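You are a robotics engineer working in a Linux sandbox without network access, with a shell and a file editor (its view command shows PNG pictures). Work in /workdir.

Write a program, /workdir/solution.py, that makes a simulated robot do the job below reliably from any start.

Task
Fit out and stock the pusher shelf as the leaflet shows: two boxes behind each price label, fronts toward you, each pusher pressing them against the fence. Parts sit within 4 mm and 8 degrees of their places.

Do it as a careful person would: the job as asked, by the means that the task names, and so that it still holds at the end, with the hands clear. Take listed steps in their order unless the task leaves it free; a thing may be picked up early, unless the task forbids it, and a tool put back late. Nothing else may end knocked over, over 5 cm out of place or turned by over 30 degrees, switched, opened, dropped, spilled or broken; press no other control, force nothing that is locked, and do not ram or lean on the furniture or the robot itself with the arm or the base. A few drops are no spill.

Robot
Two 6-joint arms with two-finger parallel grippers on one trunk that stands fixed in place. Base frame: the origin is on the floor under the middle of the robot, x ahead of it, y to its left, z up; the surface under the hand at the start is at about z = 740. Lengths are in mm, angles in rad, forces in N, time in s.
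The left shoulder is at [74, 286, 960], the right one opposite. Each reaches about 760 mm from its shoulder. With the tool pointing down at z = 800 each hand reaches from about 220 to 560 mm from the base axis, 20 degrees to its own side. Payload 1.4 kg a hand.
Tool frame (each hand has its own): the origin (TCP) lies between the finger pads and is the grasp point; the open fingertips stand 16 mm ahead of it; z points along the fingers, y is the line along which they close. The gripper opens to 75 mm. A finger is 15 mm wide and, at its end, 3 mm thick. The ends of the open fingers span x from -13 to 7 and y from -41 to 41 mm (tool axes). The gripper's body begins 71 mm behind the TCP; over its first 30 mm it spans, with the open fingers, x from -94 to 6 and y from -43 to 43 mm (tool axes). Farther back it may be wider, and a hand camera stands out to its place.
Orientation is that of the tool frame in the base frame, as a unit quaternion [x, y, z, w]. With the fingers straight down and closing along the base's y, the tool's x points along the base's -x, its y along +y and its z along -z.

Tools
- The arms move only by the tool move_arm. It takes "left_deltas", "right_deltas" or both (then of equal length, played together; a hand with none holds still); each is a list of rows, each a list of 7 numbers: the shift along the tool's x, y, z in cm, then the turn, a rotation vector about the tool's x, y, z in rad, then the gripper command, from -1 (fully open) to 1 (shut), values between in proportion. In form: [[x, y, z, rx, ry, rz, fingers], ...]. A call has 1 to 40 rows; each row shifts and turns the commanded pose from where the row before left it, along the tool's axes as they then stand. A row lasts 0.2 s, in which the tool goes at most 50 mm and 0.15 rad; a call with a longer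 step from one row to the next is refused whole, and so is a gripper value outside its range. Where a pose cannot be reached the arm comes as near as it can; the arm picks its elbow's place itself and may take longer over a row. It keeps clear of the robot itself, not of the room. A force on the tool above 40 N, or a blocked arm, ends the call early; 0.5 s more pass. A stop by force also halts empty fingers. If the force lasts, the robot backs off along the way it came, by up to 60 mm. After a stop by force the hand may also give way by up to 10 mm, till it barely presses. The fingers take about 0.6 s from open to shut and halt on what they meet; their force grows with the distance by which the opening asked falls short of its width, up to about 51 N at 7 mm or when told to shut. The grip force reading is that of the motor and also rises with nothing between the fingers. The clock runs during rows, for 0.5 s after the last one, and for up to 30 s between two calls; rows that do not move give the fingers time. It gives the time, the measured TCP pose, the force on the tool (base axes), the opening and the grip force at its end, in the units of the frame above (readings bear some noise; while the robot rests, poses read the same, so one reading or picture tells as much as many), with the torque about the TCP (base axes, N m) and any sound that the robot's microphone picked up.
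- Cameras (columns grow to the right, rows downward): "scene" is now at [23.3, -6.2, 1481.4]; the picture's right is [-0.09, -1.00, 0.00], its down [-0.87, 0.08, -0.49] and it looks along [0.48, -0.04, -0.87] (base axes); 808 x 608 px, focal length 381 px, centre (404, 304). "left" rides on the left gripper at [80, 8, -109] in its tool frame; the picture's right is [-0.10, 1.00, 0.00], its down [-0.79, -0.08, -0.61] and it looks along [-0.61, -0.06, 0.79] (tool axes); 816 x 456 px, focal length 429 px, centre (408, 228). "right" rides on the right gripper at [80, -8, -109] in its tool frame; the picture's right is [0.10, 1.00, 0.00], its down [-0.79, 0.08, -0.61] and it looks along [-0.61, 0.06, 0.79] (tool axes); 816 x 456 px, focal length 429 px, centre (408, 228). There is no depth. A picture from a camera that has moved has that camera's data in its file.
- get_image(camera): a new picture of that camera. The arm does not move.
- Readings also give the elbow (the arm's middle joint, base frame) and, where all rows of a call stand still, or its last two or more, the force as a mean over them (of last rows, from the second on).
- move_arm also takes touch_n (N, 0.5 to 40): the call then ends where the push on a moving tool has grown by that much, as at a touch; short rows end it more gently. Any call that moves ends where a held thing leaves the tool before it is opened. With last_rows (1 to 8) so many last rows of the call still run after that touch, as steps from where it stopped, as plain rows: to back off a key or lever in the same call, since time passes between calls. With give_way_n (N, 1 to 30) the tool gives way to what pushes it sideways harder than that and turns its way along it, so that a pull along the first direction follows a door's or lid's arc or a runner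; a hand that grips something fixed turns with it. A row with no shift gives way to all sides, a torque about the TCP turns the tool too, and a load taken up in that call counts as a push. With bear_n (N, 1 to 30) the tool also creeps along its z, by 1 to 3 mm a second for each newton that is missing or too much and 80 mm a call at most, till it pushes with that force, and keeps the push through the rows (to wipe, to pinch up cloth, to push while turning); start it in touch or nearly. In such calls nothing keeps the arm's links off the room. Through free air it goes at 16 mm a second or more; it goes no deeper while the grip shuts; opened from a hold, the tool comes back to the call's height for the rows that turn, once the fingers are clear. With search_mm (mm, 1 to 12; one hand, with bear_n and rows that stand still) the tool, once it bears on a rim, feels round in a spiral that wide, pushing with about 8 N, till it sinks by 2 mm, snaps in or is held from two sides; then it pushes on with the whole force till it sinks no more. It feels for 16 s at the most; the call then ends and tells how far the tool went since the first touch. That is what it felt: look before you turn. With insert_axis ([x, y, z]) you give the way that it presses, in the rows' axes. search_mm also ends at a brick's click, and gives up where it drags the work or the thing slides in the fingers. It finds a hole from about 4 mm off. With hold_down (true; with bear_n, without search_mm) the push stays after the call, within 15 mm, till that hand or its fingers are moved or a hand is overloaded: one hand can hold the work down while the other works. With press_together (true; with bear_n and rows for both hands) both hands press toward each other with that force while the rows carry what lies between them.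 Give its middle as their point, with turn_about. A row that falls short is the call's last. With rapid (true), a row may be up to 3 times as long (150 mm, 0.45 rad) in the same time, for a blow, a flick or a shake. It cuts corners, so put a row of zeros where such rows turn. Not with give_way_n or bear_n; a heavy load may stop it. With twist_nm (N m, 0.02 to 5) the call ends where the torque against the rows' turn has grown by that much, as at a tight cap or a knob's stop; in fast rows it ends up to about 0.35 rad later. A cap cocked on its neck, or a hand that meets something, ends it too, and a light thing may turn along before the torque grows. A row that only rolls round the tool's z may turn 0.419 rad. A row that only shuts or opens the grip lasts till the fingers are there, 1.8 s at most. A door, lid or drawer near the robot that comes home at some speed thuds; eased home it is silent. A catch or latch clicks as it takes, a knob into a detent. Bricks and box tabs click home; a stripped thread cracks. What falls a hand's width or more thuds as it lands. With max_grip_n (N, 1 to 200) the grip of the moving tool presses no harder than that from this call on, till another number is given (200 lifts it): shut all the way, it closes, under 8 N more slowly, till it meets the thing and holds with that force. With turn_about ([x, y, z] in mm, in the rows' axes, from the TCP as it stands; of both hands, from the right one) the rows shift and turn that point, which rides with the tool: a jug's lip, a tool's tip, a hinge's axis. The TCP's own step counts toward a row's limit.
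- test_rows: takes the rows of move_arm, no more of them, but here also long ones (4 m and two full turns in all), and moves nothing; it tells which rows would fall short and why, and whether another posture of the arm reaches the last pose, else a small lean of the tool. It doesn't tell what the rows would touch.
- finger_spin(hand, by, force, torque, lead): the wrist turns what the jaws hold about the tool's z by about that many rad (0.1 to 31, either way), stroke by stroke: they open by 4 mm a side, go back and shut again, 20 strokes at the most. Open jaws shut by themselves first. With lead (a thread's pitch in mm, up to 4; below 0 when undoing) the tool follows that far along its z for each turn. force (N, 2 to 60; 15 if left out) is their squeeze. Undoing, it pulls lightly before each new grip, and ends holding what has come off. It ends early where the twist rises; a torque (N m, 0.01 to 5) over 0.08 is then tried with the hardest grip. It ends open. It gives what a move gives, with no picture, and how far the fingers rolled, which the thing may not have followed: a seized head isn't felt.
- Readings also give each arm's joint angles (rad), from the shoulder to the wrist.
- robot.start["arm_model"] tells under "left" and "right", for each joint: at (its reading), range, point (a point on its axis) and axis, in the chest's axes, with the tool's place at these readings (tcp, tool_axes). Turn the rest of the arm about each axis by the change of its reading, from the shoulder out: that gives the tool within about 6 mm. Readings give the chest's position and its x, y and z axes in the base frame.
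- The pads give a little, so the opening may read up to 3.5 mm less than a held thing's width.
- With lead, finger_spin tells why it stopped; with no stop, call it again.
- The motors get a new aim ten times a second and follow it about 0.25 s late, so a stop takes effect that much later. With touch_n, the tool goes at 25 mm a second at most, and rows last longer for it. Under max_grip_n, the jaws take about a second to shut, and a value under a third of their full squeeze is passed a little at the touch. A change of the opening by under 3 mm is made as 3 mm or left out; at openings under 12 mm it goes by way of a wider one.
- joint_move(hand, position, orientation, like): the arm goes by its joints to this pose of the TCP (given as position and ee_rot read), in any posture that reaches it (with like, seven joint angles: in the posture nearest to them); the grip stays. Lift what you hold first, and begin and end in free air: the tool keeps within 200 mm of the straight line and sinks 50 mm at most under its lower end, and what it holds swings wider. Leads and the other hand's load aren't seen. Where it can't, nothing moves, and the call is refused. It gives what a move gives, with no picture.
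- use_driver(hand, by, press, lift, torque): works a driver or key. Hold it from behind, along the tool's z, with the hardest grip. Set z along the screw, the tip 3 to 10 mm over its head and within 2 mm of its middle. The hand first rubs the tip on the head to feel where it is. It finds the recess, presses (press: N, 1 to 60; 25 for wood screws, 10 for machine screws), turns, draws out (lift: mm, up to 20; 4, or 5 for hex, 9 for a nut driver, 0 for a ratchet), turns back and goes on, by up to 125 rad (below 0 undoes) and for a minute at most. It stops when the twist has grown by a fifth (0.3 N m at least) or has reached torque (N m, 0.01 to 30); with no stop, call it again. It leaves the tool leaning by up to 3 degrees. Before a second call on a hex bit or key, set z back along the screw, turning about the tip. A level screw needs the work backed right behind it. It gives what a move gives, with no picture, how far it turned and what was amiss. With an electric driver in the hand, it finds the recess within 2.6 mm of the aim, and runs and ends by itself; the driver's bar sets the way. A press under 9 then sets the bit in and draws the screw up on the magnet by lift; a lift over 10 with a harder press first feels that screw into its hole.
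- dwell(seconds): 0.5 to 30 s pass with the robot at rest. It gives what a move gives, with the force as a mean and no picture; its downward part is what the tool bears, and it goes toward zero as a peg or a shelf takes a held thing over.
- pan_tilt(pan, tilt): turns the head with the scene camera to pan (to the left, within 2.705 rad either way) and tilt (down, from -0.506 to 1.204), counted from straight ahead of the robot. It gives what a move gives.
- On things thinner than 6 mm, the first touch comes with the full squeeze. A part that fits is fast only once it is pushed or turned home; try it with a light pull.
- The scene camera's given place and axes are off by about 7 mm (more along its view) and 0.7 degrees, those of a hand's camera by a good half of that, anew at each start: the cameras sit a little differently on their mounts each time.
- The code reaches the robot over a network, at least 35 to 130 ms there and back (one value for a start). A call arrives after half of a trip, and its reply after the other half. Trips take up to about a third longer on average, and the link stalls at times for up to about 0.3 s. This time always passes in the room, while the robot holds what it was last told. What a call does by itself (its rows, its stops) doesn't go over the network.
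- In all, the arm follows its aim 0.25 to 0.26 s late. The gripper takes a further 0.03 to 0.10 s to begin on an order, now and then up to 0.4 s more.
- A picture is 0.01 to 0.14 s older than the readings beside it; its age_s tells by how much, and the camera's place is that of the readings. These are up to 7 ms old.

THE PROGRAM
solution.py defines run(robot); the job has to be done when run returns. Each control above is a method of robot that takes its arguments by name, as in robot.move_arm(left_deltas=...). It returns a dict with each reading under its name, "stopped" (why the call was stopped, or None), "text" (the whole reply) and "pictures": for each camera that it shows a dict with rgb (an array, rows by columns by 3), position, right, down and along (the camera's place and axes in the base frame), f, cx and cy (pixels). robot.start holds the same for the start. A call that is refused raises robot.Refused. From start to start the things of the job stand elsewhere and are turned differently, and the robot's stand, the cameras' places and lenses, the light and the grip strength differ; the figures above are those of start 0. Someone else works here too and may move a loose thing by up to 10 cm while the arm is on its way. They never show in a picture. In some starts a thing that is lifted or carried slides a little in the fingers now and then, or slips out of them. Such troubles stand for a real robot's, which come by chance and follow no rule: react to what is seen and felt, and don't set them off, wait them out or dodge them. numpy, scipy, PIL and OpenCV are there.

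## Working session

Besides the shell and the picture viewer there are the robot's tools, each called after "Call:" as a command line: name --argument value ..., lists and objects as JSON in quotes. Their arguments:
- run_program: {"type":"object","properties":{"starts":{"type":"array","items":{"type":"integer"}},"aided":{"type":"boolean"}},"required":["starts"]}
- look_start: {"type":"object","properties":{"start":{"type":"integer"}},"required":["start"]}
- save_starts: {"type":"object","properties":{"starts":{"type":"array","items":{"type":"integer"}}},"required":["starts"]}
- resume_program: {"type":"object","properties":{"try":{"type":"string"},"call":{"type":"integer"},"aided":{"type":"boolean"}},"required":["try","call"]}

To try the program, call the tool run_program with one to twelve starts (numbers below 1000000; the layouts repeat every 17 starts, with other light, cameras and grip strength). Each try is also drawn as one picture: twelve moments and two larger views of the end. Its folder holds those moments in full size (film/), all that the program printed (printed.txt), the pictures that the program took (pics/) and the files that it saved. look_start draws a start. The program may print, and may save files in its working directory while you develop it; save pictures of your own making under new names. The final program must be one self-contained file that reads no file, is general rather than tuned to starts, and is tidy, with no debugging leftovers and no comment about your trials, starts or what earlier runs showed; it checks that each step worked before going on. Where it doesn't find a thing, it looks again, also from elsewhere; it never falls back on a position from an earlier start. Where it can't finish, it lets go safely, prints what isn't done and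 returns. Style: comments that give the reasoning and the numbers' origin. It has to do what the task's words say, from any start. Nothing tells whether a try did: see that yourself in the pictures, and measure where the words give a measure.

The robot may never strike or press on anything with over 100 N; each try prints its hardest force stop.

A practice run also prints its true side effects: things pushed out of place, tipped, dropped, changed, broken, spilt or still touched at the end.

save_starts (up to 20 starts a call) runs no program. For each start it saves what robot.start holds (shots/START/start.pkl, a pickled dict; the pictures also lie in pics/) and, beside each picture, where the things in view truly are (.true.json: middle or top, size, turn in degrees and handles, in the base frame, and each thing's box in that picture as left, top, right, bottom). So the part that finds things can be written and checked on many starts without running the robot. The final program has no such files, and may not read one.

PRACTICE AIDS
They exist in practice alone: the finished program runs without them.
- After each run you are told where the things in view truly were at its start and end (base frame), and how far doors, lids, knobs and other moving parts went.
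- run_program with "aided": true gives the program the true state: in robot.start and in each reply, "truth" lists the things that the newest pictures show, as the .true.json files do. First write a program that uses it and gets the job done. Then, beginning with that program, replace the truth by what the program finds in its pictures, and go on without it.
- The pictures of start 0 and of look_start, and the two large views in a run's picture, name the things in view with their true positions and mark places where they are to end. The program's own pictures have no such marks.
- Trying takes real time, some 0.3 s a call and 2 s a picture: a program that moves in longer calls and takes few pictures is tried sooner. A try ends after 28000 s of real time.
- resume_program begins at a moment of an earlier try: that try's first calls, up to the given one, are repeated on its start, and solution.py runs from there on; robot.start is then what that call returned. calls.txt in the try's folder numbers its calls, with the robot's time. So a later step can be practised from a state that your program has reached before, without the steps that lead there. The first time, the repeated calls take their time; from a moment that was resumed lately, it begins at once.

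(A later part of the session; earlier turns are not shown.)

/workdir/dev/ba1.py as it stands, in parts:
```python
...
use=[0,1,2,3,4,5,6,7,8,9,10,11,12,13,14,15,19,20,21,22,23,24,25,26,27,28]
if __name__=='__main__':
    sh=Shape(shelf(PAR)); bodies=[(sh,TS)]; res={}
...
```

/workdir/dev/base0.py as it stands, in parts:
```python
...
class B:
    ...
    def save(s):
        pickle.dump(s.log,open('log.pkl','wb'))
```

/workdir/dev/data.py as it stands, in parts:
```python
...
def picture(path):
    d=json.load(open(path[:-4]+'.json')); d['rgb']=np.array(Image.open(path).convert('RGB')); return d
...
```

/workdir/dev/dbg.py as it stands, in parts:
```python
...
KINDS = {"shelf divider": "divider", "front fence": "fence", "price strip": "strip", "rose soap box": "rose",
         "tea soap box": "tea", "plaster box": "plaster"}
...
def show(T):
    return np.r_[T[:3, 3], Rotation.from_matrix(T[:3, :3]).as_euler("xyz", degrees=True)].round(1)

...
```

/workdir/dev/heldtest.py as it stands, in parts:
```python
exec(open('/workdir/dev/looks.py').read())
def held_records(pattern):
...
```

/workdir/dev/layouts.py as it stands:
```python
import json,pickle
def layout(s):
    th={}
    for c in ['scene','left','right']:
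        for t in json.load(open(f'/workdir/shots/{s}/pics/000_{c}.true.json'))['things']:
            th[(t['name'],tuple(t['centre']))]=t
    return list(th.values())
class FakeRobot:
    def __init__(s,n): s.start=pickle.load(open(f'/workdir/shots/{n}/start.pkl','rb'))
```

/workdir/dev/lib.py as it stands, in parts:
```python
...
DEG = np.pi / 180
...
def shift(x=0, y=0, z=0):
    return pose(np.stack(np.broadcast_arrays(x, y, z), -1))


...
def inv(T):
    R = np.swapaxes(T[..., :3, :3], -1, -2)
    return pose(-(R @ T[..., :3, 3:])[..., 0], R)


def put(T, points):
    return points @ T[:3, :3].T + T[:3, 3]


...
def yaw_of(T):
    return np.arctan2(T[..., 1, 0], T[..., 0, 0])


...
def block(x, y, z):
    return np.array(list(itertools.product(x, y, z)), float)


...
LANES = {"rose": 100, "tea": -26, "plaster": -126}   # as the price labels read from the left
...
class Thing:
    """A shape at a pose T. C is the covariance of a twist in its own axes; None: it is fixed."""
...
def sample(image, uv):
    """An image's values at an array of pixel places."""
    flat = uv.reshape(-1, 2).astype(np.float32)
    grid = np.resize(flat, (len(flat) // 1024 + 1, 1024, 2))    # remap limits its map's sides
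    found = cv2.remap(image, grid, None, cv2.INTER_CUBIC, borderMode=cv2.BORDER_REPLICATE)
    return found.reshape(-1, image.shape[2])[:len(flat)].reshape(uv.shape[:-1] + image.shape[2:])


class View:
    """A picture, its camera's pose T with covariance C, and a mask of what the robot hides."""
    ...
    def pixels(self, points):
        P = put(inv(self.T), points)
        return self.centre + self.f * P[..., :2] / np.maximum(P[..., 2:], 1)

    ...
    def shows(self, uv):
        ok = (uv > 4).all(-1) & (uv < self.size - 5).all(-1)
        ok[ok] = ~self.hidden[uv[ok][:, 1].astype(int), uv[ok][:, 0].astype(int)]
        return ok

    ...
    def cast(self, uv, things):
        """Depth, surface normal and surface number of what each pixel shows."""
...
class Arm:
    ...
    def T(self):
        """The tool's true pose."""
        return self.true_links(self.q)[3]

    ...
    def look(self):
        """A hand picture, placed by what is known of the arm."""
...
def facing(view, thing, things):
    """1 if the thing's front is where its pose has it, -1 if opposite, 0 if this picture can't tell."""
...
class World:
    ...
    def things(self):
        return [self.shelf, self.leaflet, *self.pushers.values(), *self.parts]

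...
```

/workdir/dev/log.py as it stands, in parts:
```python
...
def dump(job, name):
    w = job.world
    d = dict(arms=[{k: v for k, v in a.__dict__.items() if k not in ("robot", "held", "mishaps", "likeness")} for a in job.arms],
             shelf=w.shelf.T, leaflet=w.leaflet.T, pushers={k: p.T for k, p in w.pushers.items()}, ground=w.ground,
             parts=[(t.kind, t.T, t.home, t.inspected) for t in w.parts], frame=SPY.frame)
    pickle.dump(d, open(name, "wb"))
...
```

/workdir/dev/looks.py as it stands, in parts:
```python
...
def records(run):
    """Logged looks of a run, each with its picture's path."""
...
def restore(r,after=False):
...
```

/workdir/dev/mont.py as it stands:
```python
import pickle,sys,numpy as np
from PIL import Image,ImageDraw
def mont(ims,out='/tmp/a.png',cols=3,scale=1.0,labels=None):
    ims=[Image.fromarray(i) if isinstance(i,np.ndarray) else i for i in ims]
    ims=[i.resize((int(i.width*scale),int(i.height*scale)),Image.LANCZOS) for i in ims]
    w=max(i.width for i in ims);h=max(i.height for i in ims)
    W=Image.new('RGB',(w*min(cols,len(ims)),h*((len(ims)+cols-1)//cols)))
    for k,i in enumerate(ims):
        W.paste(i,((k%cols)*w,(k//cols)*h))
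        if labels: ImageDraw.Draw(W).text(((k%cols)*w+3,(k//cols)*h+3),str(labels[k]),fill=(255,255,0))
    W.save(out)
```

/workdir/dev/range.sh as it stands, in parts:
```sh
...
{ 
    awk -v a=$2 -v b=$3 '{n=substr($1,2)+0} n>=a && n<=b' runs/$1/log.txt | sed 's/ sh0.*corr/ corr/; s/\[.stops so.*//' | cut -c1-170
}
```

View /tmp/a.png

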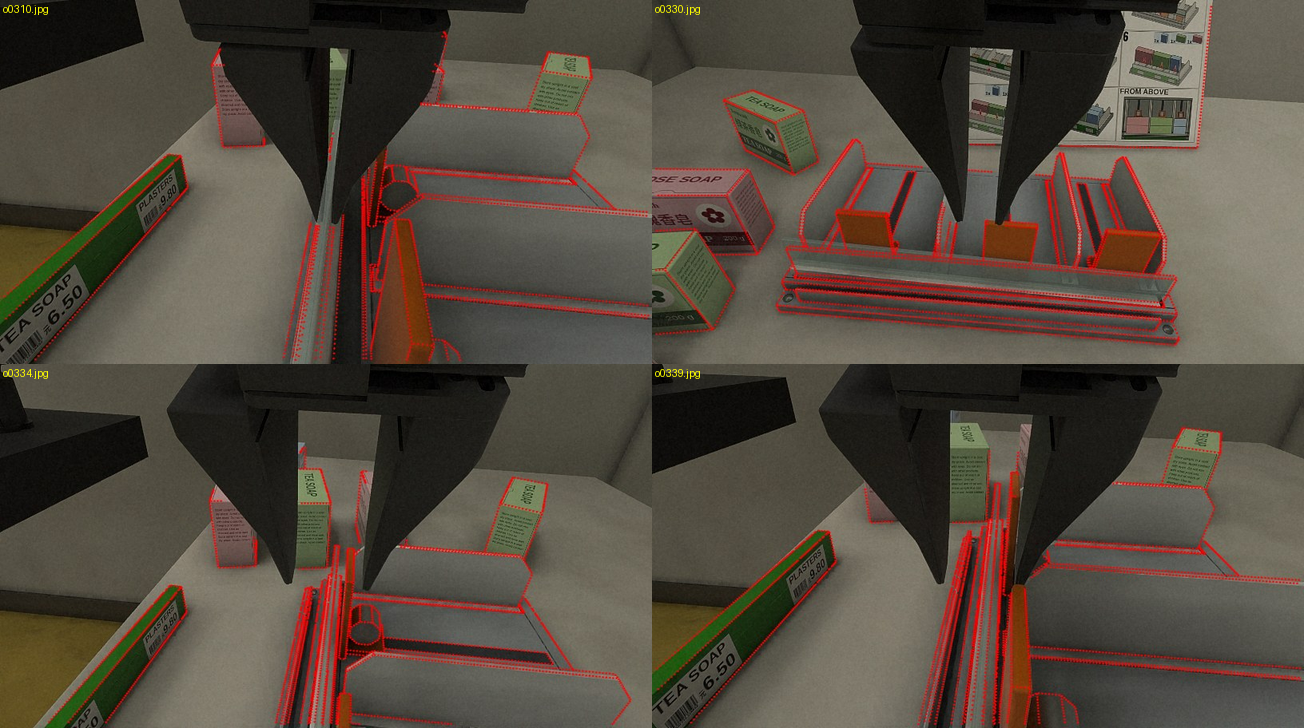

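```bash
cd /workdir && cat src/e_planning.py
```

```text
# ------------------------------------------------------------------ room to move

TIGHT, ROOMY, WIDE = 1, 6, 14                   # clearances: the least, the wanted, and in travel


def skin(solids, gap=7):
    """Points along the edges of eight-cornered solids, and more thinly over their faces."""
    points = []
    for corners in solids:
        cube = corners.reshape(2, 2, 2, 3)
        counts = [int(np.linalg.norm(np.diff(cube, axis=k), axis=-1).max() / gap) + 1 for k in range(3)]
        index = np.indices(np.add(counts, 1)).reshape(3, -1).T
        outer = ((index == 0) | (index == counts)).sum(1)
        share = (index / counts)[(outer > 1) | ((outer == 1) & ((index % 3 == 0).sum(1) > 1))]
        weights = np.stack([1 - share, share], -1)
        points.append(np.einsum("ni,nj,nk,ijkc->nc", *weights.swapaxes(0, 1), cube))
    return np.vstack(points)


@functools.cache
def hand_points(opening):
    return skin(hand_solids(opening))


@functools.cache
def own_points(kind):
    return skin([block(*zip(s.min(0), s.max(0))) for s in SHAPES[kind].solids])


def solids_of(things):
    return [put(t.T, s) for t in things for s in t.shape.solids]


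class Relief:
    """Heights of solids that stand on the table, grown by a clearance. What is clear of them
    can also rise straight up."""

    CORNER, CELLS = np.array([-100, -850]), np.array([1100, 1700])      # a cell is 1 mm wide

    def __init__(self, solids):
        height = np.full(self.CELLS, TABLE, np.float32)
        for corners in solids:
            cells = self.cells(corners)
            low, high = cells.min(0), cells.max(0) + 1
            inside = cv2.fillConvexPoly(np.zeros(high - low, np.uint8),
                                        cv2.convexHull((cells - low)[:, ::-1].astype(np.int32)), 1) > 0
            faces = ConvexHull(corners).equations
            faces = faces[faces[:, 2] > 0.3]
            xy = self.CORNER + low + np.argwhere(inside)
            top = (-(xy @ faces[:, :2].T + faces[:, 3]) / faces[:, 2]).min(1)
            patch = height[low[0]:high[0], low[1]:high[1]]
            patch[inside] = np.maximum(patch[inside], top)
        self.heights = {c: cv2.dilate(height, np.ones((2 * c + 1,) * 2)) for c in (TIGHT, ROOMY, WIDE)}

    def cells(self, points):
        return (points[..., :2] - self.CORNER + 0.5).astype(int).clip(0, self.CELLS - 1)

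    def gap(self, T, points, clearance=TIGHT):
        """For each pose, how high the lowest of its points stays above the relief."""
        P = put_all(T, points)
        at = self.cells(P)
        return (P[..., 2] - self.heights[clearance][at[..., 0], at[..., 1]]).min(-1)


# The robot's own stand: its plate, the post of the head and the feet of the arms.
STAND = [block((-80, 160), (-425, 425), (TABLE, 895)), block((-80, 0), (-45, 45), (TABLE, 1500))]
STAND += [block((0, 125), (300 * s - 60, 300 * s + 60), (TABLE, 1000)) for s in (-1, 1)]


def detours(arm, q):
    """Postures above q by which a move can leave it or come to it."""
    T = links(arm.side, q)[3]
    out = T[:3, 3] * [1, 1, 0] - [60, 300 * arm.side, 0]
    out /= np.linalg.norm(out)
    found = [q]
    for up in (40, 90, 160):
        for back in (0, 15, 35, 60, 100, -40):
            raised = solve_joints(arm.side, pose(np.array([0, 0, up]) - back * out) @ T)
            if joint_room(raised) > 0.03:
                found.append(raised)
                break
    return found + [q - [0, angle, 0, 0, 0, 0] for angle in (0.2, 0.45)]


def route(arm, goal, points, relief):
    """Postures that take the points of hand and load to the goal posture, or None. Only near its
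    two ends may the way come closer to things than the wide clearance."""
    ends = np.array([arm.true_links(q)[3] for q in (arm.q, goal)])
    # Where the hand now is, it may well seem to touch what it has just left; it must not get deeper.
    least = min(relief.gap(ends[0], points) - 1, 0)

    def clear(a, b):
        q = a + (b - a) * np.linspace(0, 1, int(np.abs(b - a).sum() / 0.03) + 2)[:, None]
        T = arm.true_links(q)[3]
        far = np.minimum(*(np.abs((T - end)[:, :2]).dot([150, 150, 150, 1]).max(1) for end in ends)) > 25
        return (relief.gap(T, points) > (least if a is arm.q else 0)).all() and (relief.gap(T[far], points, WIDE) > (30 if arm.held else WIDE)).all()

    starts = [q for q in detours(arm, arm.q) if clear(arm.q, q)]
    goals = [q for q in detours(arm, goal) if clear(q, goal)]
    for a, b in sorted(itertools.product(starts, goals),
                       key=lambda p: np.linalg.norm(np.diff([arm.q, *p, goal], axis=0), axis=1).sum()):
        # Half way it may pass higher, or farther from the stand, where a long thing has room to turn.
        half = (a + b) / 2
        outward = solve_joints(arm.side, shift(x=100) @ links(arm.side, half)[3])
        for middle in ([], [half - [0, 0.3, 0, 0, 0, 0]], [outward]):
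            way = [a] + middle + [b]
            if joint_room(np.array(way)).min() > -0.02 and all(map(clear, way, way[1:])):
                return [q for q, last in zip(way + [goal], [arm.q] + way) if q is not last]
    return None


def looks_at(arm, target, distances):
    """Reachable tool poses whose camera has the target in the part of its picture that the
    fingers leave free."""
    ray = arm.mount[:3, :3] @ [0, -0.27, 0.96]
    T = np.array([pose(target) @ turn(2, yaw * DEG) @ turn(1, -tilt * DEG) @ turn(0, roll * DEG) @ DOWN
                  @ pose(-arm.mount[:3, 3] - distance * ray)
                  for yaw in range(-180, 180, 20) for tilt in (-20, 0, 15, 30)
                  for roll in (-30, -15, 0, 15, 30) for distance in distances])
    return T[arm.room(T) > 0.1]


# ------------------------------------------------------------------ choosing grips

# Ways to pinch: quarter turns from closing across the thickness, the width between the pads,
# offsets along the thing, and the height of the TCP. Fence and strip are taken high, so that the
# fingertips stay above the shelf's walls and the fingers' thick part above the dividers.
# A soap box swings in the fingers unless it is held over its middle.
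PINCHES = {
    "divider": [(0, 2.9, (0, 25, 50), 49)],
    "fence": [(0, 3.6, range(0, 100, 10), 44)],
    "strip": [(0, 10.8, range(0, 100, 15), 30)],
    "rose": [(0, 42, (0,), 66)],
    "tea": [(0, 42, (0,), 66)],
    "plaster": [(0, 40, (0, 12), 74), (1, 66, (0,), 76)],
}
PICK_PLAY = (26, 14)                            # by how much the fingers open beyond the width
RISE = 45                                       # lifts the fingertips clear of any of these things
RELAY_COST = 6                                  # of setting a thing down on the way, as against awkward grips
TIP = 15                                        # from the TCP to the fingertips


class Grip:
    """The tool's pose in a thing's axes as it takes hold (`take`) and once the thing lies flat
    between the pads (`T`). The two differ for a slanted pinch, which lengthens the reach: it has
    one pad over a top edge and the other fingertip against a face."""

    def __init__(self, kind, quarters, width, offset, height, tilt, slant=0):
        top = SHAPES[kind].high[2]
        self.width, self.tilt, self.slant, self.depth = width, tilt, slant, top - height + TIP - 0.55 * abs(slant)
        self.edge = turn(2, quarters * np.pi / 2) @ shift(offset, np.sign(slant) * width / 2, top)
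        self.take, self.T, self.span = self.pose_at(slant), self.pose_at(0), self.span_at(slant)
        self.release = max(width + (8 if width > 20 else 4), 13)     # the gripper skips narrower ones
        self.cost = (offset / (12 if kind in LANES else 45)) ** 2 + (tilt / 30) ** 2 + abs(slant) / 4 + quarters % 2

    def span_at(self, slant):
        return (self.width + self.depth * np.sin(np.abs(slant) * DEG)) / np.cos(slant * DEG)

    def pose_at(self, slant):
        return (self.edge @ turn(0, slant * DEG) @ shift(0, -np.sign(self.slant) * self.span_at(slant) / 2, TIP - self.depth)
                @ turn(1, -self.tilt * DEG) @ DOWN)

    def held_at(self, opening):
        """The tool's pose on the thing; the opening tells how much of a slant is left."""
        slants = np.linspace(0, self.slant, 36)
        return self.pose_at(slants[np.abs(self.span_at(slants) - opening).argmin()])


@functools.cache
def grips_for(kind, awkward=False):
    """Awkward grips, slanted or off the middle, only serve to bring a box to a better place."""
    slants, shares = ((0, 10, 15, 20, 25, 30, 35, 40), (0.35, 0.7)) if awkward else ((0,), ())

    def both_ways(values):
        return sorted({s * v for v in values for s in (-1, 1)})

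    return [Grip(kind, quarters + half, width, offset, height, tilt, slant)
            for quarters, width, offsets, height in PINCHES[kind] for half in (0, 2)
            for offset in both_ways([*offsets, *np.multiply(shares, SHAPES[kind].high[quarters])])
            for tilt in (-30, -25, -20, -10, 0, 10, 20, 30, 40, 50) for slant in both_ways(slants)]


def hover(arm, T, rise, astride=False):
    """Tool poses above T, and the lean (degrees) that they need to stay in reach, or inf.
    Fingers that are astride a thing have to come and go in the plane of their pads."""
    leans = np.array([0, 6, 12, 18])
    T = T[..., None, :, :]
    up = [0, 0, 1] - astride * T[..., :3, 1] * T[..., 2:3, 1]
    up *= rise / np.linalg.norm(up, axis=-1, keepdims=True)
    above = pose(T[..., :3, 3] + up, (turn(1, -leans * DEG) @ T)[..., :3, :3])
    reached = arm.room(above) > 0.05
    first = reached.argmax(-1)
    return (np.take_along_axis(above, first[..., None, None, None], -3)[..., 0, :, :],
            np.where(reached.any(-1), leans[first], np.inf))


class Stop:
    """A pose T at which a thing is left; the hand comes to it from `rise` above and `beyond`
    farther from the robot. A box is slid on from there to `end`."""

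    def __init__(self, T, rise=RISE, beyond=0, cost=0.0, exact=False, end=None):
        self.T, self.rise, self.beyond, self.cost, self.exact, self.end = T, rise, beyond, cost, exact, end


def reach_costs(arm, poses, holds, rise, exact=False, astride=False):
    """Cost of each tool pose on a thing (columns) at each pose of it (rows); inf where out of reach."""
    T = poses[:, None] @ np.array(holds)
    room = arm.room(T)
    cost = np.full(room.shape, np.inf)
    ok = room > 0.06
    cost[ok] = 0.15 / room[ok] + hover(arm, T[ok], rise, astride)[1] * (1000 if exact else 0.15)
    return np.where(cost < 100, cost, np.inf)


class Planner:
    """Finds how to bring one thing to a goal among the others, by way of the table if it has to
    change hands or be turned further than a wrist can."""

    def __init__(self, arms, thing, others, ground):
        self.arms, self.thing, self.ground = arms, thing, ground
        self.others, self.itself = Relief(others), Relief(solids_of([thing]))

    def access(self, arm, T, rise, opening, astride=False):
        """Cost of the closeness to other things on the way down to T; inf if the hand touches."""
        above = hover(arm, T, rise, astride)[0]
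        way, points = np.array([blend(T, above, k) for k in (0, 0.3, 0.6, 1)]), hand_points(round(opening))
        if self.others.gap(way, points).min() < 2:
            return np.inf
        return 2 * (self.others.gap(way, points, ROOMY).min() < 10)

    def opening(self, arm, grip):
        """The widest opening with which the hand gets astride the thing, and its cost."""
        T = self.thing.T @ grip.take
        for k, play in enumerate(PICK_PLAY):
            opening = min(grip.span + play, 75)
            if self.itself.gap(T, hand_points(round(opening))) > 2:
                cost = self.access(arm, T, RISE, opening, True) + k
                if cost < np.inf:
                    return opening, cost
        return 0, np.inf

    def leaving(self, arm, grip, stop):
        """Cost of letting go at a stop."""
        if self.itself.gap(self.thing.T @ grip.T, hand_points(60)) < 2:
            return np.inf
        return self.access(arm, stop.T @ grip.T, stop.rise, grip.release)

    def ways(self, grips, stops=None):
        """The cheapest (cost, arm, grip, stop) to let go at one of the stops; without stops, to
        take the thing where it is."""
        found, holds = [], [g.T if stops else g.take for g in grips]
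        places = stops or [Stop(self.thing.T)]
        for arm in self.arms:
            costs = np.vstack([reach_costs(arm, s.T[None], holds, s.rise, s.exact, not stops) + s.cost for s in places])
            costs += [g.cost + arm.mishaps[g] for g in grips]
            done = set()
            for k in np.argsort(costs, None)[:np.isfinite(costs).sum()]:
                stop, grip = places[k // len(grips)], grips[k % len(grips)]
                if grip not in done and len(done) < 200:
                    extra = self.leaving(arm, grip, stop) if stops else self.opening(arm, grip)[1]
                    if extra < np.inf:
                        found.append((costs.flat[k] + extra, arm, grip, stop))
                        done.add(grip)
        return sorted(found, key=lambda way: way[0])

    def spots(self):
        """Free poses on the part of the table that is known to be there."""
        low, high = self.ground.min(0), self.ground.max(0)
        T = standing(*np.mgrid[low[0]:high[0]:22, low[1]:high[1]:40, 0:2 * np.pi:np.pi / 8].reshape(3, -1))
        shape = self.thing.shape
        foot = block(*zip(shape.low[:2], shape.high[:2]), [0])
        rim = ConvexHull(self.ground).equations
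        corners = put_all(T, foot)[..., :2]
        T = T[(corners @ rim[:, :2].T + rim[:, 2] < 0).all((1, 2))]
        base = skin([block(*zip(shape.low[:2] - 8, shape.high[:2] + 8), (0, 1))])
        return T[self.others.gap(T, base, ROOMY) > -1]

    def resting_place(self, arm, hold, wish):
        """A stop on the table near the wished pose for the thing as it is held, or None."""
        spots = np.vstack([wish[None], self.spots()])
        costs = reach_costs(arm, spots, [hold], RISE)[:, 0] + np.abs(spots - wish)[:, :2].dot([1, 1, 0, 0.02]).sum(1)
        for k in np.argsort(costs)[:min(np.isfinite(costs).sum(), 500)]:
            if self.access(arm, spots[k] @ hold, RISE, arm.release) < np.inf:
                return Stop(spots[k])
        return None

    def first_leg(self, goals, limit):
        """The cost of getting to one of the goals, and the hand, grip and stop of the first carry
        toward it, or None. No way by the table is sought that would cost more than the limit."""
        grips = grips_for(self.thing.kind)
        takes, gives = self.ways(grips), self.ways(grips, goals)
        if not takes and self.thing.kind in LANES:
            takes = self.ways(grips_for(self.thing.kind, awkward=True))
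        direct = [(a[0] + b[0], *b[1:]) for a in takes for b in gives if a[1:3] == b[1:3]]
        best = min(direct, key=lambda way: way[0], default=None)
        limit = min(limit, best[0]) if best else limit
        if takes and gives and limit > takes[0][0] + gives[0][0] + RELAY_COST:
            return self.relay(takes, gives, limit) or best
        return best

    def relay(self, takes, gives, limit):
        """The cost, hand and grip among `takes`, and the spot on the table, that best lead on to `gives`."""
        spots = self.spots()
        legs = [np.hstack([reach_costs(way[1], spots, [way[2].T], RISE) + way[0] for way in ways[:60]])
                for ways in (takes, gives)]
        # Clearance is dear to work out, so it is added only for the pair that looks best so far.
        checked = [np.zeros(leg.shape, bool) for leg in legs]
        for _ in range(1500):
            total = legs[0].min(1) + legs[1].min(1) + RELAY_COST
            if not len(total) or total.min() >= limit:
                break
            at = total.argmin()
            pair = [leg[at].argmin() for leg in legs]
            if all(c[at, k] for c, k in zip(checked, pair)):
                return total[at], *takes[pair[0]][1:3], Stop(spots[at])
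            for leg, c, k, ways in zip(legs, checked, pair, (takes, gives)):
                if not c[at, k]:
                    _, arm, grip, _ = ways[k]
                    leg[at, k] += self.access(arm, spots[at] @ grip.T, RISE, min(grip.width + PICK_PLAY[0], 75))
                    c[at, k] = True
        return None

    def shove(self, distance, overrun, fixed):
        """The hand and the two tool poses between which its shut fingers move a pusher by this
        distance along its track, or None. The fingertips reach 16 mm down its plate. The soft arm
        has to be sent beyond the mark, and springs on by up to `overrun` when the pusher gives.
        `fixed` is the relief without the boxes that go along with the pusher."""
        lean, aside, roll = np.mgrid[0:51:7, -30:31:15, -105:106:35].reshape(3, -1) * DEG
        T = self.thing.T @ shift(z=78) @ turn(1, -lean) @ turn(0, aside) @ turn(2, roll) @ DOWN @ shift(z=-15)
        points, backs, sign = hand_points(0), np.arange(6, 44, 2), np.sign(distance)
        clear = np.array([self.itself.gap(shift(-sign * b) @ T, points, ROOMY) > 0 for b in backs])
        back = backs[clear.argmax(0)]
        starts = shift(-sign * back) @ T
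        ends = shift(distance + sign * ROOMY) @ starts
        # The farther back the tips have to stay, the more of a ramp the finger is to the plate's edge.
        costs = np.where(clear.any(0), back / 4 + 2 * (lean ** 2 + aside ** 2), np.inf)
        found = []
        for arm in self.arms:
            reach = costs + np.maximum(*(reach_costs(arm, P, [pose()], 35)[:, 0] for P in (starts, shift(overrun) @ ends)))
            for k in np.argsort(reach)[:min(np.isfinite(reach).sum(), 150)]:
                way = np.array([blend(starts[k], ends[k], share) for share in np.linspace(0, 1, 12)])
                if self.others.gap(way, points, ROOMY).min() > 4:
                    found.append((reach[k], arm, starts[k], ends[k]))
                    break
                if self.others.gap(way[0], points) > 1 and fixed.gap(way, points).min() > 1:
                    touching = (self.others.gap(way, points) < 1).sum()
                    found.append((reach[k] + 5 + touching, arm, starts[k], ends[k]))
        return min(found, key=lambda way: way[0])[1:] if found else None


def seat_goals(shelf, kind, y=0):
    """Where a part sits in the shelf. Dividers and the fence fit either way round. Each is brought
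    down on the side of its seat that is away from the pushers, which stand only 3 mm from the fence."""
    x, yaws, beyond = {"divider": (POCKET_X, (0, 180), 8), "fence": (FENCE_X, (-90, 90), -14),
                       "strip": (RIB_X, (-90,), -5)}[kind]
    return [Stop(shelf.T @ standing(x, y, yaw * DEG, FLOOR), 30, beyond, exact=True) for yaw in yaws]


def lane_goals(shelf, kind, front):
    """Where a box may be lowered into its lane, to end with its front at x = front. At the end of
    the arm's reach it leans toward the robot, far less than the 24 degrees at which it would tip.
    It then ends farther back, where it is in the way of the finger that frees the pusher."""
    half, height = SHAPES[kind].high[1:]

    def at(back, lean):
        return shelf.T @ shift(front + back, LANES[kind], DECK) @ turn(1, -lean * DEG) @ standing(half, 0, -np.pi / 2, 0)

    places = [(gap + height * np.sin(lean * DEG), lean) for lean in (0, 4, 8, 12, 15) for gap in (0, 4, 9, 17)]
    return [Stop(at(back, lean), 64, 0, (back / 10) ** 2 + lean / 6, True, at(0, 0)) for back, lean in places]
```

```bash
cd /workdir && grep -n "STEP front tea" -A40 runs/023_start61/log.txt | cut -c1-250 | sed 's/ sh0.*corr/ corr/' | head -80
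```

```text
155:[383 638] STEP front tea box
156-[383 638] leg left tea [463.8 185.7 740.   -0.   -0.  -94.1] [  0.   0.  66. 180.   0. 180.] 0 relay [359.1   3.8 740.    0.    0.  -90. ]
157-[387 650]   look l corr [-0.11  0.45 -0.25  0.08 -0.01  0.13] true-est [ 2.5  0.5 -0. ] dyaw 0.5 tilt 0 (est 0) w=68.0
158-[390 653]   look l corr [-0.35 -0.1  -0.15  0.08  0.    0.09] true-est [ 2.1  0.5 -0. ] dyaw 0.6 tilt 0 (est 0) w=68.0
159-[395 658]    at grip [-0.05 -0.93  3.84  0.21  0.    0.18] 0.6
160-[398 661]    bias opening 42.0
161-[404 669]    slide [ 0.72  5.1  -0.73] 5.91 0.92
162-[404 669]   look l corr [-1.27  0.08  0.05 -0.04 -0.13  0.01] true-est [1.5 0.1 1.3] dyaw -0.3 tilt 2 (est 1) w=41.8
163-[406 672]    RESTING 1.4
164-[408 673]    slide [ 0.73  5.09 -0.72] 0.02 0.92
165-[408 673]   look l corr [-0.58  0.11  0.12 -0.04 -0.04 -0.02] true-est [1.3 0.1 0.4] dyaw 0.5 tilt 0 (est 0) w=41.8
166-[417 688] survey: pushers [np.float64(134.5), np.float64(134.5), np.float64(134.5)] missing []
167:[417 688] STEP front tea box
168-[417 688] leg right tea [359.8   3.6 740.    0.   -0.  -89.8] [  0.   0.  66. 180.  10.  -0.] 0 goal [ 510.1 -123.3  762.     0.     0.   -89.4]
169-[421 700]   look r corr [ 0.67  0.79 -0.96 -0.04  0.03 -0.01] true-est [-1.9  1.7  0. ] dyaw 0.1 tilt 0 (est 0) w=68.0
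170-[424 703]   look r corr [-0.41 -0.6   0.64  0.13 -0.06 -0.06] true-est [70.1 -7.2  0. ] dyaw 0.1 tilt 0 (est 0) w=68.0
171-[430 712] survey: pushers [np.float64(134.5), np.float64(134.5), np.float64(134.5)] missing []
172-[433 720]   look r corr [-0.25 -0.08 -0.36 -0.05  0.03 -0.06] true-est [-0.3 -1.5  0. ] dya
173:[433 720] STEP front tea box
174-[433 720] leg right tea [353.4 -68.1 740.    0.   -0.   90.6] [  0.   0.  66. 180.   0. 180.] 0 goal [ 510.1 -123.3  762.     0.     0.   -89.4]
175-[437 729]   look r corr [-0.46  0.51 -0.31 -0.04 -0.03 -0.02] true-est [ 3.  -1.8  0. ] dyaw 179.9 tilt 0 (est 0) w=68.0
176-[440 732]   look r corr [ 0.44 -0.03 -0.57 -0.01  0.06 -0.04] true-est [ 1.3 -1.4  0. ] dyaw 179.9 tilt 0 (est 0) w=68.0
177-[446 738]    at grip [-0.4  -0.79 -1.07  0.21  0.03 -0.03] 0.69
178-[449 741]    bias opening 41.8
179-[452 750]    RESTING 0.6
180-[455 753]    RESTING 0.9
181-[457 753]    slide [ 0.34 -0.32  0.5 ] 1.24 0.88
182-[457 753]   look r corr [ 0.67  1.14  0.01 -0.02  0.06 -0.01] true-est [-1.8  0.4  0.8] dyaw -179.8 tilt 0 (est 0) w=41.8
183-[462 759]    slide [ 0.13 -0.12  0.22] 0.52 0.88
184-[462 759]   look r corr [ 0.06  0.27  0.3   0.07  0.01 -0.  ] true-est [-1.3  0.4  0.3] dyaw -179.9 tilt 8 (est 8) w=41.8
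185-[462 759] peck -8 0 [-8.08 -1.13 38.59 -6.91 -0.94 55.16]
186-[467 765]    slide [ 0.   -0.    0.02] 0.04 0.9
187-[467 765]   look r corr [-0.36  0.57  0.21  0.02 -0.05  0.08] true-est [0.1 1.2 0.5] dyaw -179.9 tilt 0 (est 0) w=41.8
188-[467 765] levelled [ 1.91  1.29 40.47  1.91  1.56 40.56]
189-[472 772]    slide [-0.15  0.16 -0.14] 0.43 0.88
190-[472 772]   look r corr [ 0.33 -0.07 -0.08 -0.   -0.03 -0.  ] true-est [-2.  -0.2  0.8] dyaw 180.0 tilt 0 (est 0) w=41.8
191-[472 772] down [ 0.01  1.87 -0.79  0.01  1.79 -0.74]
192-[476 777]   look r corr [ 0.    0.13  0.12  0.03 -0.02  0.01] true-est [-0.8  0.4  1. ] dyaw 179.8 tilt 0 (est 0) w=49.8
193-[476 777] placed (np.float64(0.6947706889772887), np.int64(119)) [-1.22  1.99 -1.03 -0.09  0.02  0.19]
194-[479 782]   OFF tea front tea box true-est [-0.9  0.1  1. ] dyaw 179.8 tilt 0 (est 0)
195-[479 782] survey: pushers [np.float64(134.5), np.float64(134.5), np.float64(134.5)] missing []
196-[479 782] STEP front plaster box
197-[479 782] leg left plaster [461.3 356.1 740.   -0.    0.  169.2] [  0.   0.  74. 180.  10.  -0.] 0 relay [359.1 -36.2 740.    0.    0.  112.5]
198-[482 792]    RESTING 0.5
199-[484 793]   look l corr [ 0.47  1.48  0.92 -0.01  0.04 -0.08] true-est [-0.3  1.   0. ] dyaw 0.2 tilt 0 (est 0) w=65.8
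200-[487 796]   look l corr [ 0.37  0.49  0.3   0.02  0.04 -0.05] true-est [-0.8  1.1  0. ] dyaw 0.2 tilt 0 (est 0) w=65.8
201-[490 800]    at grip [ 0.17  0.08 -0.45 -0.04  0.    0.22] 0.79
202-[493 803]    bias opening 39.0
203-[496 809]    RESTING 0.9
204-[500 812]    slide [ 2.54  6.59 -0.75] 7.54 0.88
205-[500 812]   look l corr [-0.5  -0.82 -0.07 -0.08 -0.1  -0.06] true-est [-1.1 -0.3  1.7] dyaw -0.1 tilt 1 (est 1) w=39.0
206-[502 816]    RESTING 0.5
207-[504 816]    slide [ 2.54  6.59 -0.76] 0.02 0.88
208-[504 816]   look l corr [ 0.05  0.25 -0.11 -0.12  0.01 -0.1 ] true-est [-0.4 -1.3  2. ] dyaw -0.0 tilt 0 (est 0) w=39.0
209-[505 820]    SAID stopped in row 4 (left hand): the held thing left the tool; the commanded pose is now the measured one ['stopped in row 4 (left hand): the held thing left the tool; the commanded pose is now the measured one']
210-[512 829]   OFF tea front tea box true-est [-1.   0.2  0.4] dyaw 179.6 tilt 0 (est 0)
211-[512 829] survey: pushers [np.float64(134.5), np.float64(134.5), np.float64(134.5)] missing []
212-[515 836]   look r corr [ 0.05  0.   -0.53 -0.02  0.07  0.08] true-est [-0.2  0.3  0. ] dyaw 0.7 tilt 0 (est 0)
213-[515 836] STEP front plaster box
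```

```bash
cd /workdir && python3 - <<'E'
from PIL import Image
im=Image.open('runs/023_start61/o0433.jpg'); print(im.size); im.resize((1224,684)).save('/tmp/a.png')
E
cat dev/data.py dev/looks.py | head -120
```

```text
(816, 456)
import sys,pickle,glob,json,re
sys.path.insert(0,'/workdir/dev')
exec(open('/workdir/dev/lib.py').read()+open('/workdir/dev/dbg.py').read())
from layouts import *
from mont import mont
SH={0:(456,-50),1:(506,100),2:(406,50),3:(456,-50),4:(456,0),5:(506,50),6:(456,-100),7:(506,0),8:(406,-50),9:(406,0),10:(506,-100),11:(506,50),12:(406,0),13:(356,-50),14:(456,100),15:(406,50),16:(506,0)}
def note(*a): pass
def picture(path):
    d=json.load(open(path[:-4]+'.json')); d['rgb']=np.array(Image.open(path).convert('RGB')); return d
def sets():
    for d in sorted(glob.glob('/workdir/runs/*')):
        if int(d.split('/')[-1][:3])<12: continue
        f=sorted(glob.glob(d+'/pics/*_scene.png'),key=lambda p:int(p.split('/')[-1].split('_')[0]))
        if len(f)>1:
            s=int(d.split('start')[1]); yield s,d,picture(f[1])
def truth_world(s):
    tr=layout(s%17); shelf=Thing('shelf',standing(*SH[s%17],0))
    return shelf,[Thing('pusher',shelf.T@shift(PUSHER_X,y)) for y in LANES.values()],true_things(tr)
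def load_world(path):
    d=pickle.load(open(path,'rb')); w=World.__new__(World)
    w.shelf,w.leaflet,w.ground=Thing('shelf',d['shelf']),Thing('leaflet',d['leaflet']),d['ground']
    w.pushers={k:Thing('pusher',T) for k,T in d['pushers'].items()}; w.parts=[]
    for kind,T,home,fk in d['parts']:
        t=Thing(kind,T); t.home,t.inspected=home,fk; w.parts.append(t)
    return w,d
def surveys(run):
    """(call, state file, picture file) of each survey of a run"""
    return [(int(s[-8:-4]),s,p) for s,p in zip(sorted(glob.glob(run+'/s[0-9]*.pkl')),sorted(glob.glob(run+'/pics/*_scene.png'),key=lambda p:int(p.split('/')[-1].split('_')[0]))[1:])]

class Replay:
    def __init__(s,n): s.start=FakeRobot(n).start; s.pic=None
    def get_image(s,camera): return {'pictures':{camera:s.pic}}
def load_arms(d,n):
    r=Replay(n%17); arms=[Arm(r,k) for k in SIDE]
    for a,st in zip(arms,d['arms']): a.__dict__.update({k:v for k,v in st.items() if k!='mishaps'})
    return r,arms
exec(open('/workdir/dev/data.py').read())
def records(run):
    """Logged looks of a run, each with its picture's path."""
    pics=sorted(glob.glob(run+'/pics/*.png'),key=lambda p:int(p.split('/')[-1].split('_')[0]))[3:]; out=[]
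    with open(run+'/looks.pkl','rb') as f:
        while True:
            try: r=pickle.load(f)
            except Exception: break
            r['path']=pics[r['pic']-1]; r['bias_path']=pics[r['bias_pic']-1]; r['run']=run; out.append(r)
    return out
def restore(r,after=False):
    n=int(r['run'].split('start')[1]); rep=Replay(n%17); rep.pic=picture(r['path'])
    arm=Arm(rep,r['arm']['name']); arm.__dict__.update(r['arm'])
    ts=[]
    for (kind,T,home,ins),A in zip(r['before'],r['after']):
        t=Thing(kind,A if after else T); t.home,t.inspected=home,ins; ts.append(t)
    w=World.__new__(World); w.shelf,w.leaflet=ts[:2]; w.pushers=dict(zip(LANES,ts[2:5])); w.parts=ts[5:]
    arm.held=ts[r['held']] if r['held'] else None
    return rep,arm,w,(ts[r['wanted']] if r['wanted'] else None)
def true_pose(r,thing):
    """Offset of the truth from a thing's pose, in its axes, and yaw error"""
    c=[t for t in r['truth'] or [] if KINDS.get(t['name'])==thing.kind]
    if not c: return None
    T=r['frame']@thing.T; mid=put(T,(thing.shape.low+thing.shape.high)/2)
    t=min(c,key=lambda t:np.linalg.norm(np.array(t['centre'])-mid))
    yaw=t['yaw']+(90 if thing.kind=='divider' else 0)-yaw_of(T)/DEG
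    return (np.array(t['centre'])-mid)@T[:3,:3],(yaw+90)%180-90,t['tilt']
```

View /tmp/a.png

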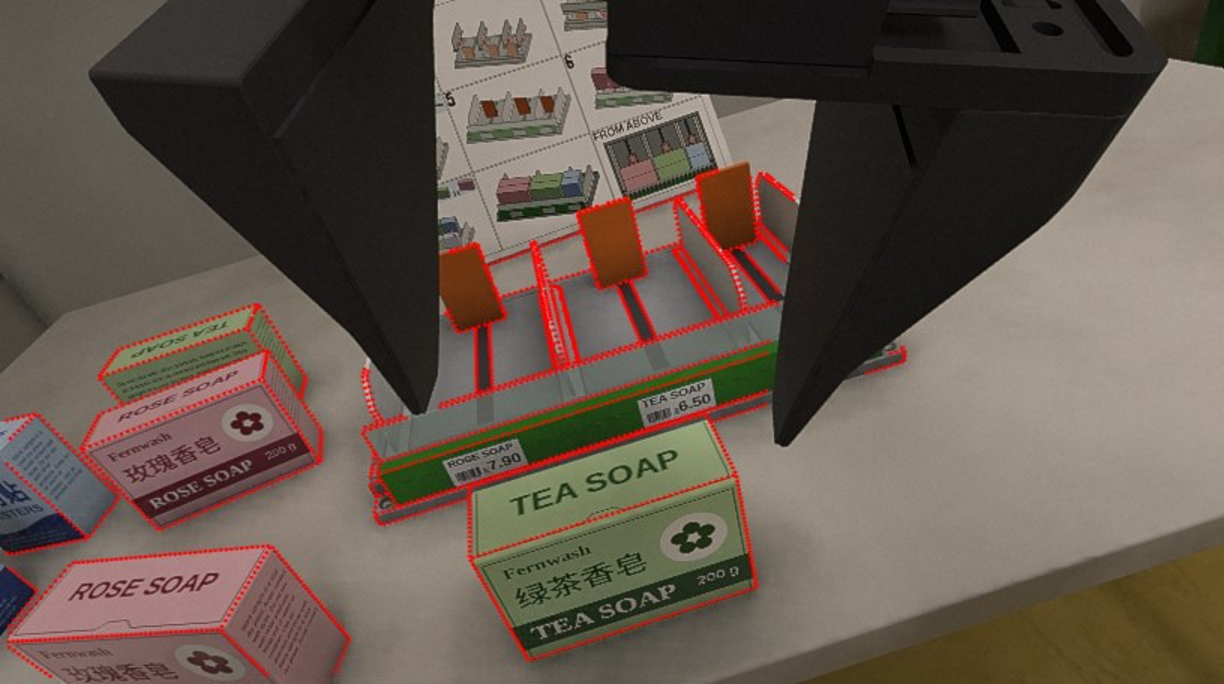

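```bash
cd /workdir && cat > dev/faces.py <<'E'
exec(open('/workdir/dev/looks.py').read())
def view_of(r):
    rep,arm,w,t=restore(r,after=True); v=arm.look(); v.T=r['T']; return v,w,t,arm
def rect(v,t,face,k=3):
    h=t.shape.high
    if face=='top': X,Y=np.meshgrid(np.arange(-h[0],h[0],1/k),np.arange(h[1],-h[1],-1/k)); P=np.dstack([X,Y,0*X+h[2]])
    else:
        s={'front':-1,'back':1}[face]; X,Z=np.meshgrid(-s*np.arange(-h[0],h[0],1/k),np.arange(h[2],0,-1/k)); P=np.dstack([X,0*X+s*h[1],Z])
    return sample(v.image,v.pixels(put(t.T,P.reshape(-1,3)))).reshape(P.shape).clip(0,255).astype(np.uint8)
if __name__=='__main__':
    R=records('/workdir/runs/023_start61'); ims=[];lab=[]
    r=[r for r in R if r['call']==433][0]; v,w,t,arm=view_of(r)
    print(show(t.T), facing(v,t,w.things), [ (b[0],show(b[1])) for b in r['before'] if b[0]=='tea'])
    ims.append(Image.fromarray(rect(v,t,'top'))); lab.append('433')
    for r in R:
        if r['reach']==25 and r['wanted'] and r['before'][r['wanted']][0] in LANES:
            v,w,t,arm=view_of(r); eye=put(inv(t.T),v.T[:3,3])
            ims.append(Image.fromarray(np.vstack([rect(v,t,'top'),rect(v,t,'front' if eye[1]<0 else 'back')]))); lab.append(f"{r['call']} {facing(v,t,w.things)} {eye.round()}")
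    mont(ims,cols=4,scale=1,labels=lab)
E
OMP_NUM_THREADS=1 python3 dev/faces.py
```

```text
[353.4 -68.1 740.   -0.    0.  -89.4] -1.0 [('tea', array([643.7, 237.6, 740. ,  -0. ,  -0. ,  94.5])), ('tea', array([351.3, -68.1, 740. ,   0. ,   0. , -89.1]))]
```

View /tmp/a.png

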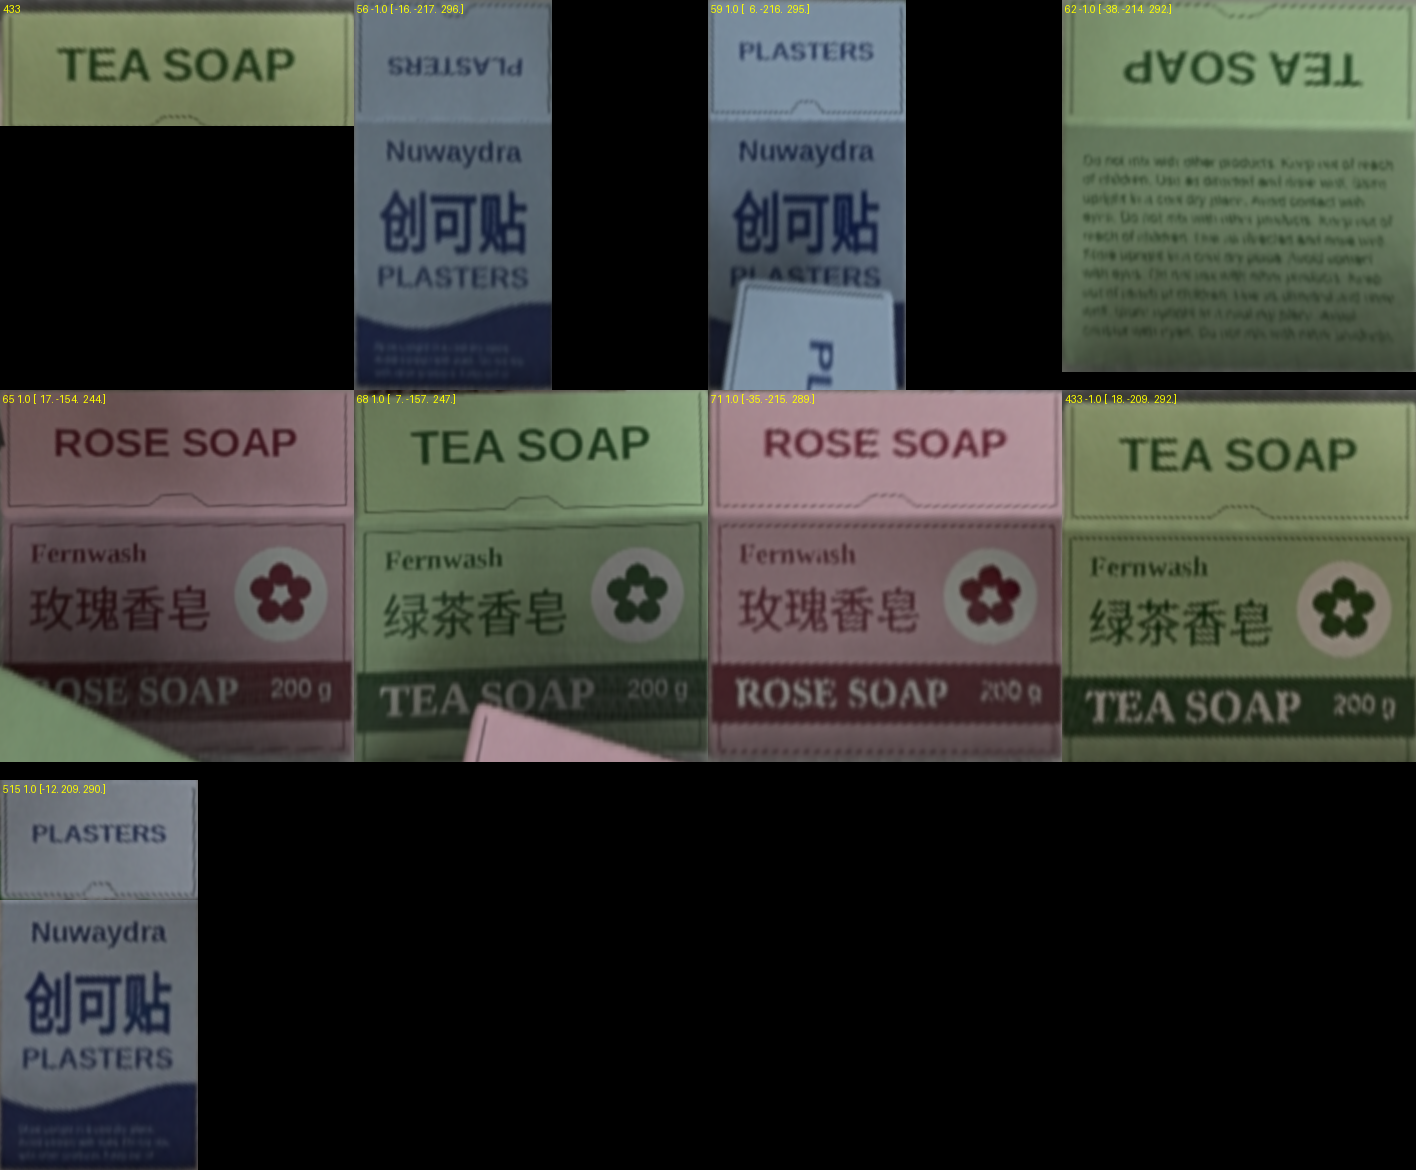

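```bash
cd /workdir && cat > dev/facedata.py <<'E'
exec(open('/workdir/dev/faces.py').read().split("if __name__")[0])
out=[]
for run in sorted(glob.glob('/workdir/runs/*')):
    if not os.path.exists(run+'/looks.pkl') or int(run.split('/')[-1][:3])<18: continue
    try: R=records(run)
    except Exception as e: print(run,e); continue
    for r in R:
        if r.get('reach')==25 and r['wanted'] and r['before'][r['wanted']][0] in LANES and r['truth'] and r['frame'] is not None:
            try: v,w,t,arm=view_of(r)
            except Exception as e: print(run,e); break
            c=[u for u in r['truth'] if KINDS.get(u['name'])==t.kind]
            if not c: continue
            T=r['frame']@t.T; mid=put(T,(t.shape.low+t.shape.high)/2); u=min(c,key=lambda u:np.linalg.norm(np.array(u['centre'])-mid))
            d=np.linalg.norm(np.array(u['centre'])-mid); dy=(u['yaw']-yaw_of(T)/DEG+180)%360-180
            if d>12 or u['tilt']>3 or 10<abs(dy)<170: continue
            out.append(dict(path=r['path'],T=v.T,hidden=np.packbits(v.hidden),things=[(x.kind,x.T) for x in w.things],k=w.things.index(t),sign=1 if abs(dy)<90 else -1,d=d,run=run,call=r['call']))
pickle.dump(out,open('/workdir/dev/faces.pkl','wb')); print(len(out))
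E
sed -i '1i import os' dev/facedata.py; time OMP_NUM_THREADS=1 python3 dev/facedata.py | tail -5
```

```text
546
real	0m30.036s
user	0m27.657s
sys	0m1.707s
```

```bash
cd /workdir && cat > dev/facetest.py <<'E'
exec(open('/workdir/dev/data.py').read())
D=pickle.load(open('/workdir/dev/faces.pkl','rb'))
rng=np.random.default_rng(0)
from scipy.ndimage import gaussian_filter, binary_erosion
def bold(view,thing,things):
    eye=put(inv(thing.T),view.T[:3,3]); side=np.sign(eye[1]); h=thing.shape.high
    x,z=np.arange(7-h[0],h[0]-7),np.arange(7,h[2]-7)
    points=put(thing.T,block(x,[side*h[1]],z)); uv=view.pixels(points)
    seen=view.shows(uv)&(view.cast(uv,things)[0]>put(inv(view.T),points)[:,2]-2)
    seen=binary_erosion(seen.reshape(len(x),-1),iterations=7,border_value=1)*1.0
    g=np.log(sample(view.image,uv).mean(1)+3).reshape(seen.shape)
    out=[]
    for a,b in ((2,5),(2.5,7),(1.5,4),(3,6)):
        f,c=(gaussian_filter(g*seen,s,mode='constant')/(gaussian_filter(seen,s,mode='constant')+1e-9) for s in (a,b))
        out.append(np.sqrt((((f-c)*seen)**2).sum()/(seen.sum()+1)))
    return side,seen.sum(),abs(eye[1])/np.linalg.norm(eye),out
rows=[]
for d in D:
    v=View(picture(d['path'])); v.T=d['T']; v.hidden=np.unpackbits(d['hidden']).reshape(v.hidden.shape)>0
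    ts=[Thing(k,T) for k,T in d['things']]; t=ts[d['k']]; T0=t.T
    for j in range(3):
        t.T=T0@shift(*(rng.uniform(-4,4,2)*(j>0)),0)
        side,n,c,o=bold(v,t,ts)
        rows.append((list(LANES).index(t.kind),side*d['sign']<0,n,c,j,facing(v,t,ts)*d['sign'],*o))
A=np.array(rows,float); np.save('/tmp/A.npy',A)
E
time OMP_NUM_THREADS=1 python3 dev/facetest.py; cat > /tmp/an.py <<'E'
import numpy as np
A=np.load('/tmp/A.npy'); np.set_printoptions(precision=3,suppress=True,linewidth=200)
for j in (0,1): print('lid test',j,[(A[(A[:,4]>0)==j,5]==s).sum() for s in (1,0,-1)])
print('area',np.percentile(A[:,2],[0,1,2,5,10,25,50]),'cos',np.percentile(A[:,3],[0,1,5,50]))
for col in range(6,10):
  for k in range(3):
    for front in (0,1):
        m=(A[:,0]==k)&(A[:,1]==front)&(A[:,2]>600)
        print(col,k,'front' if front else 'back ',m.sum(),np.percentile(A[m,col],[0,2,10,50,90,98,100]))
E
python3 /tmp/an.py
```

```text
lid test 0 [np.int64(533), np.int64(12), np.int64(1)]
lid test 1 [np.int64(756), np.int64(201), np.int64(135)]
area [1586.   2642.85 3033.74 3952.   3952.   6086.   7072.  ] cos [0.334 0.376 0.384 0.584]
6 0 back  48 [0.016 0.017 0.019 0.02  0.022 0.023 0.027]
6 0 front 285 [0.058 0.07  0.104 0.12  0.131 0.139 0.147]
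6 1 back  804 [0.012 0.012 0.013 0.018 0.021 0.024 0.028]
6 1 front 228 [0.079 0.087 0.108 0.13  0.145 0.154 0.162]
6 2 back  75 [0.08  0.08  0.083 0.097 0.1   0.103 0.108]
6 2 front 198 [0.073 0.075 0.08  0.09  0.105 0.108 0.11 ]
7 0 back  48 [0.014 0.016 0.017 0.018 0.023 0.026 0.03 ]
7 0 front 285 [0.065 0.074 0.114 0.131 0.144 0.15  0.159]
7 1 back  804 [0.013 0.014 0.015 0.017 0.019 0.024 0.033]
7 1 front 228 [0.088 0.102 0.118 0.136 0.153 0.176 0.188]
7 2 back  75 [0.093 0.094 0.096 0.11  0.116 0.117 0.122]
7 2 front 198 [0.085 0.088 0.094 0.105 0.123 0.126 0.128]
8 0 back  48 [0.026 0.027 0.029 0.031 0.033 0.033 0.034]
8 0 front 285 [0.06  0.074 0.109 0.126 0.137 0.145 0.156]
8 1 back  804 [0.015 0.015 0.016 0.028 0.032 0.037 0.045]
8 1 front 228 [0.082 0.091 0.115 0.138 0.156 0.164 0.167]
8 2 back  75 [0.083 0.084 0.088 0.103 0.106 0.11  0.115]
8 2 front 198 [0.075 0.077 0.082 0.095 0.113 0.116 0.118]
9 0 back  48 [0.009 0.011 0.011 0.012 0.015 0.017 0.021]
9 0 front 285 [0.045 0.052 0.079 0.091 0.1   0.105 0.11 ]
9 1 back  804 [0.009 0.009 0.01  0.011 0.013 0.016 0.022]
9 1 front 228 [0.061 0.07  0.082 0.095 0.107 0.123 0.131]
9 2 back  75 [0.065 0.065 0.067 0.077 0.081 0.082 0.085]
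9 2 front 198 [0.059 0.061 0.065 0.073 0.085 0.087 0.089]
real	0m57.192s
user	0m56.457s
sys	0m0.695s
```

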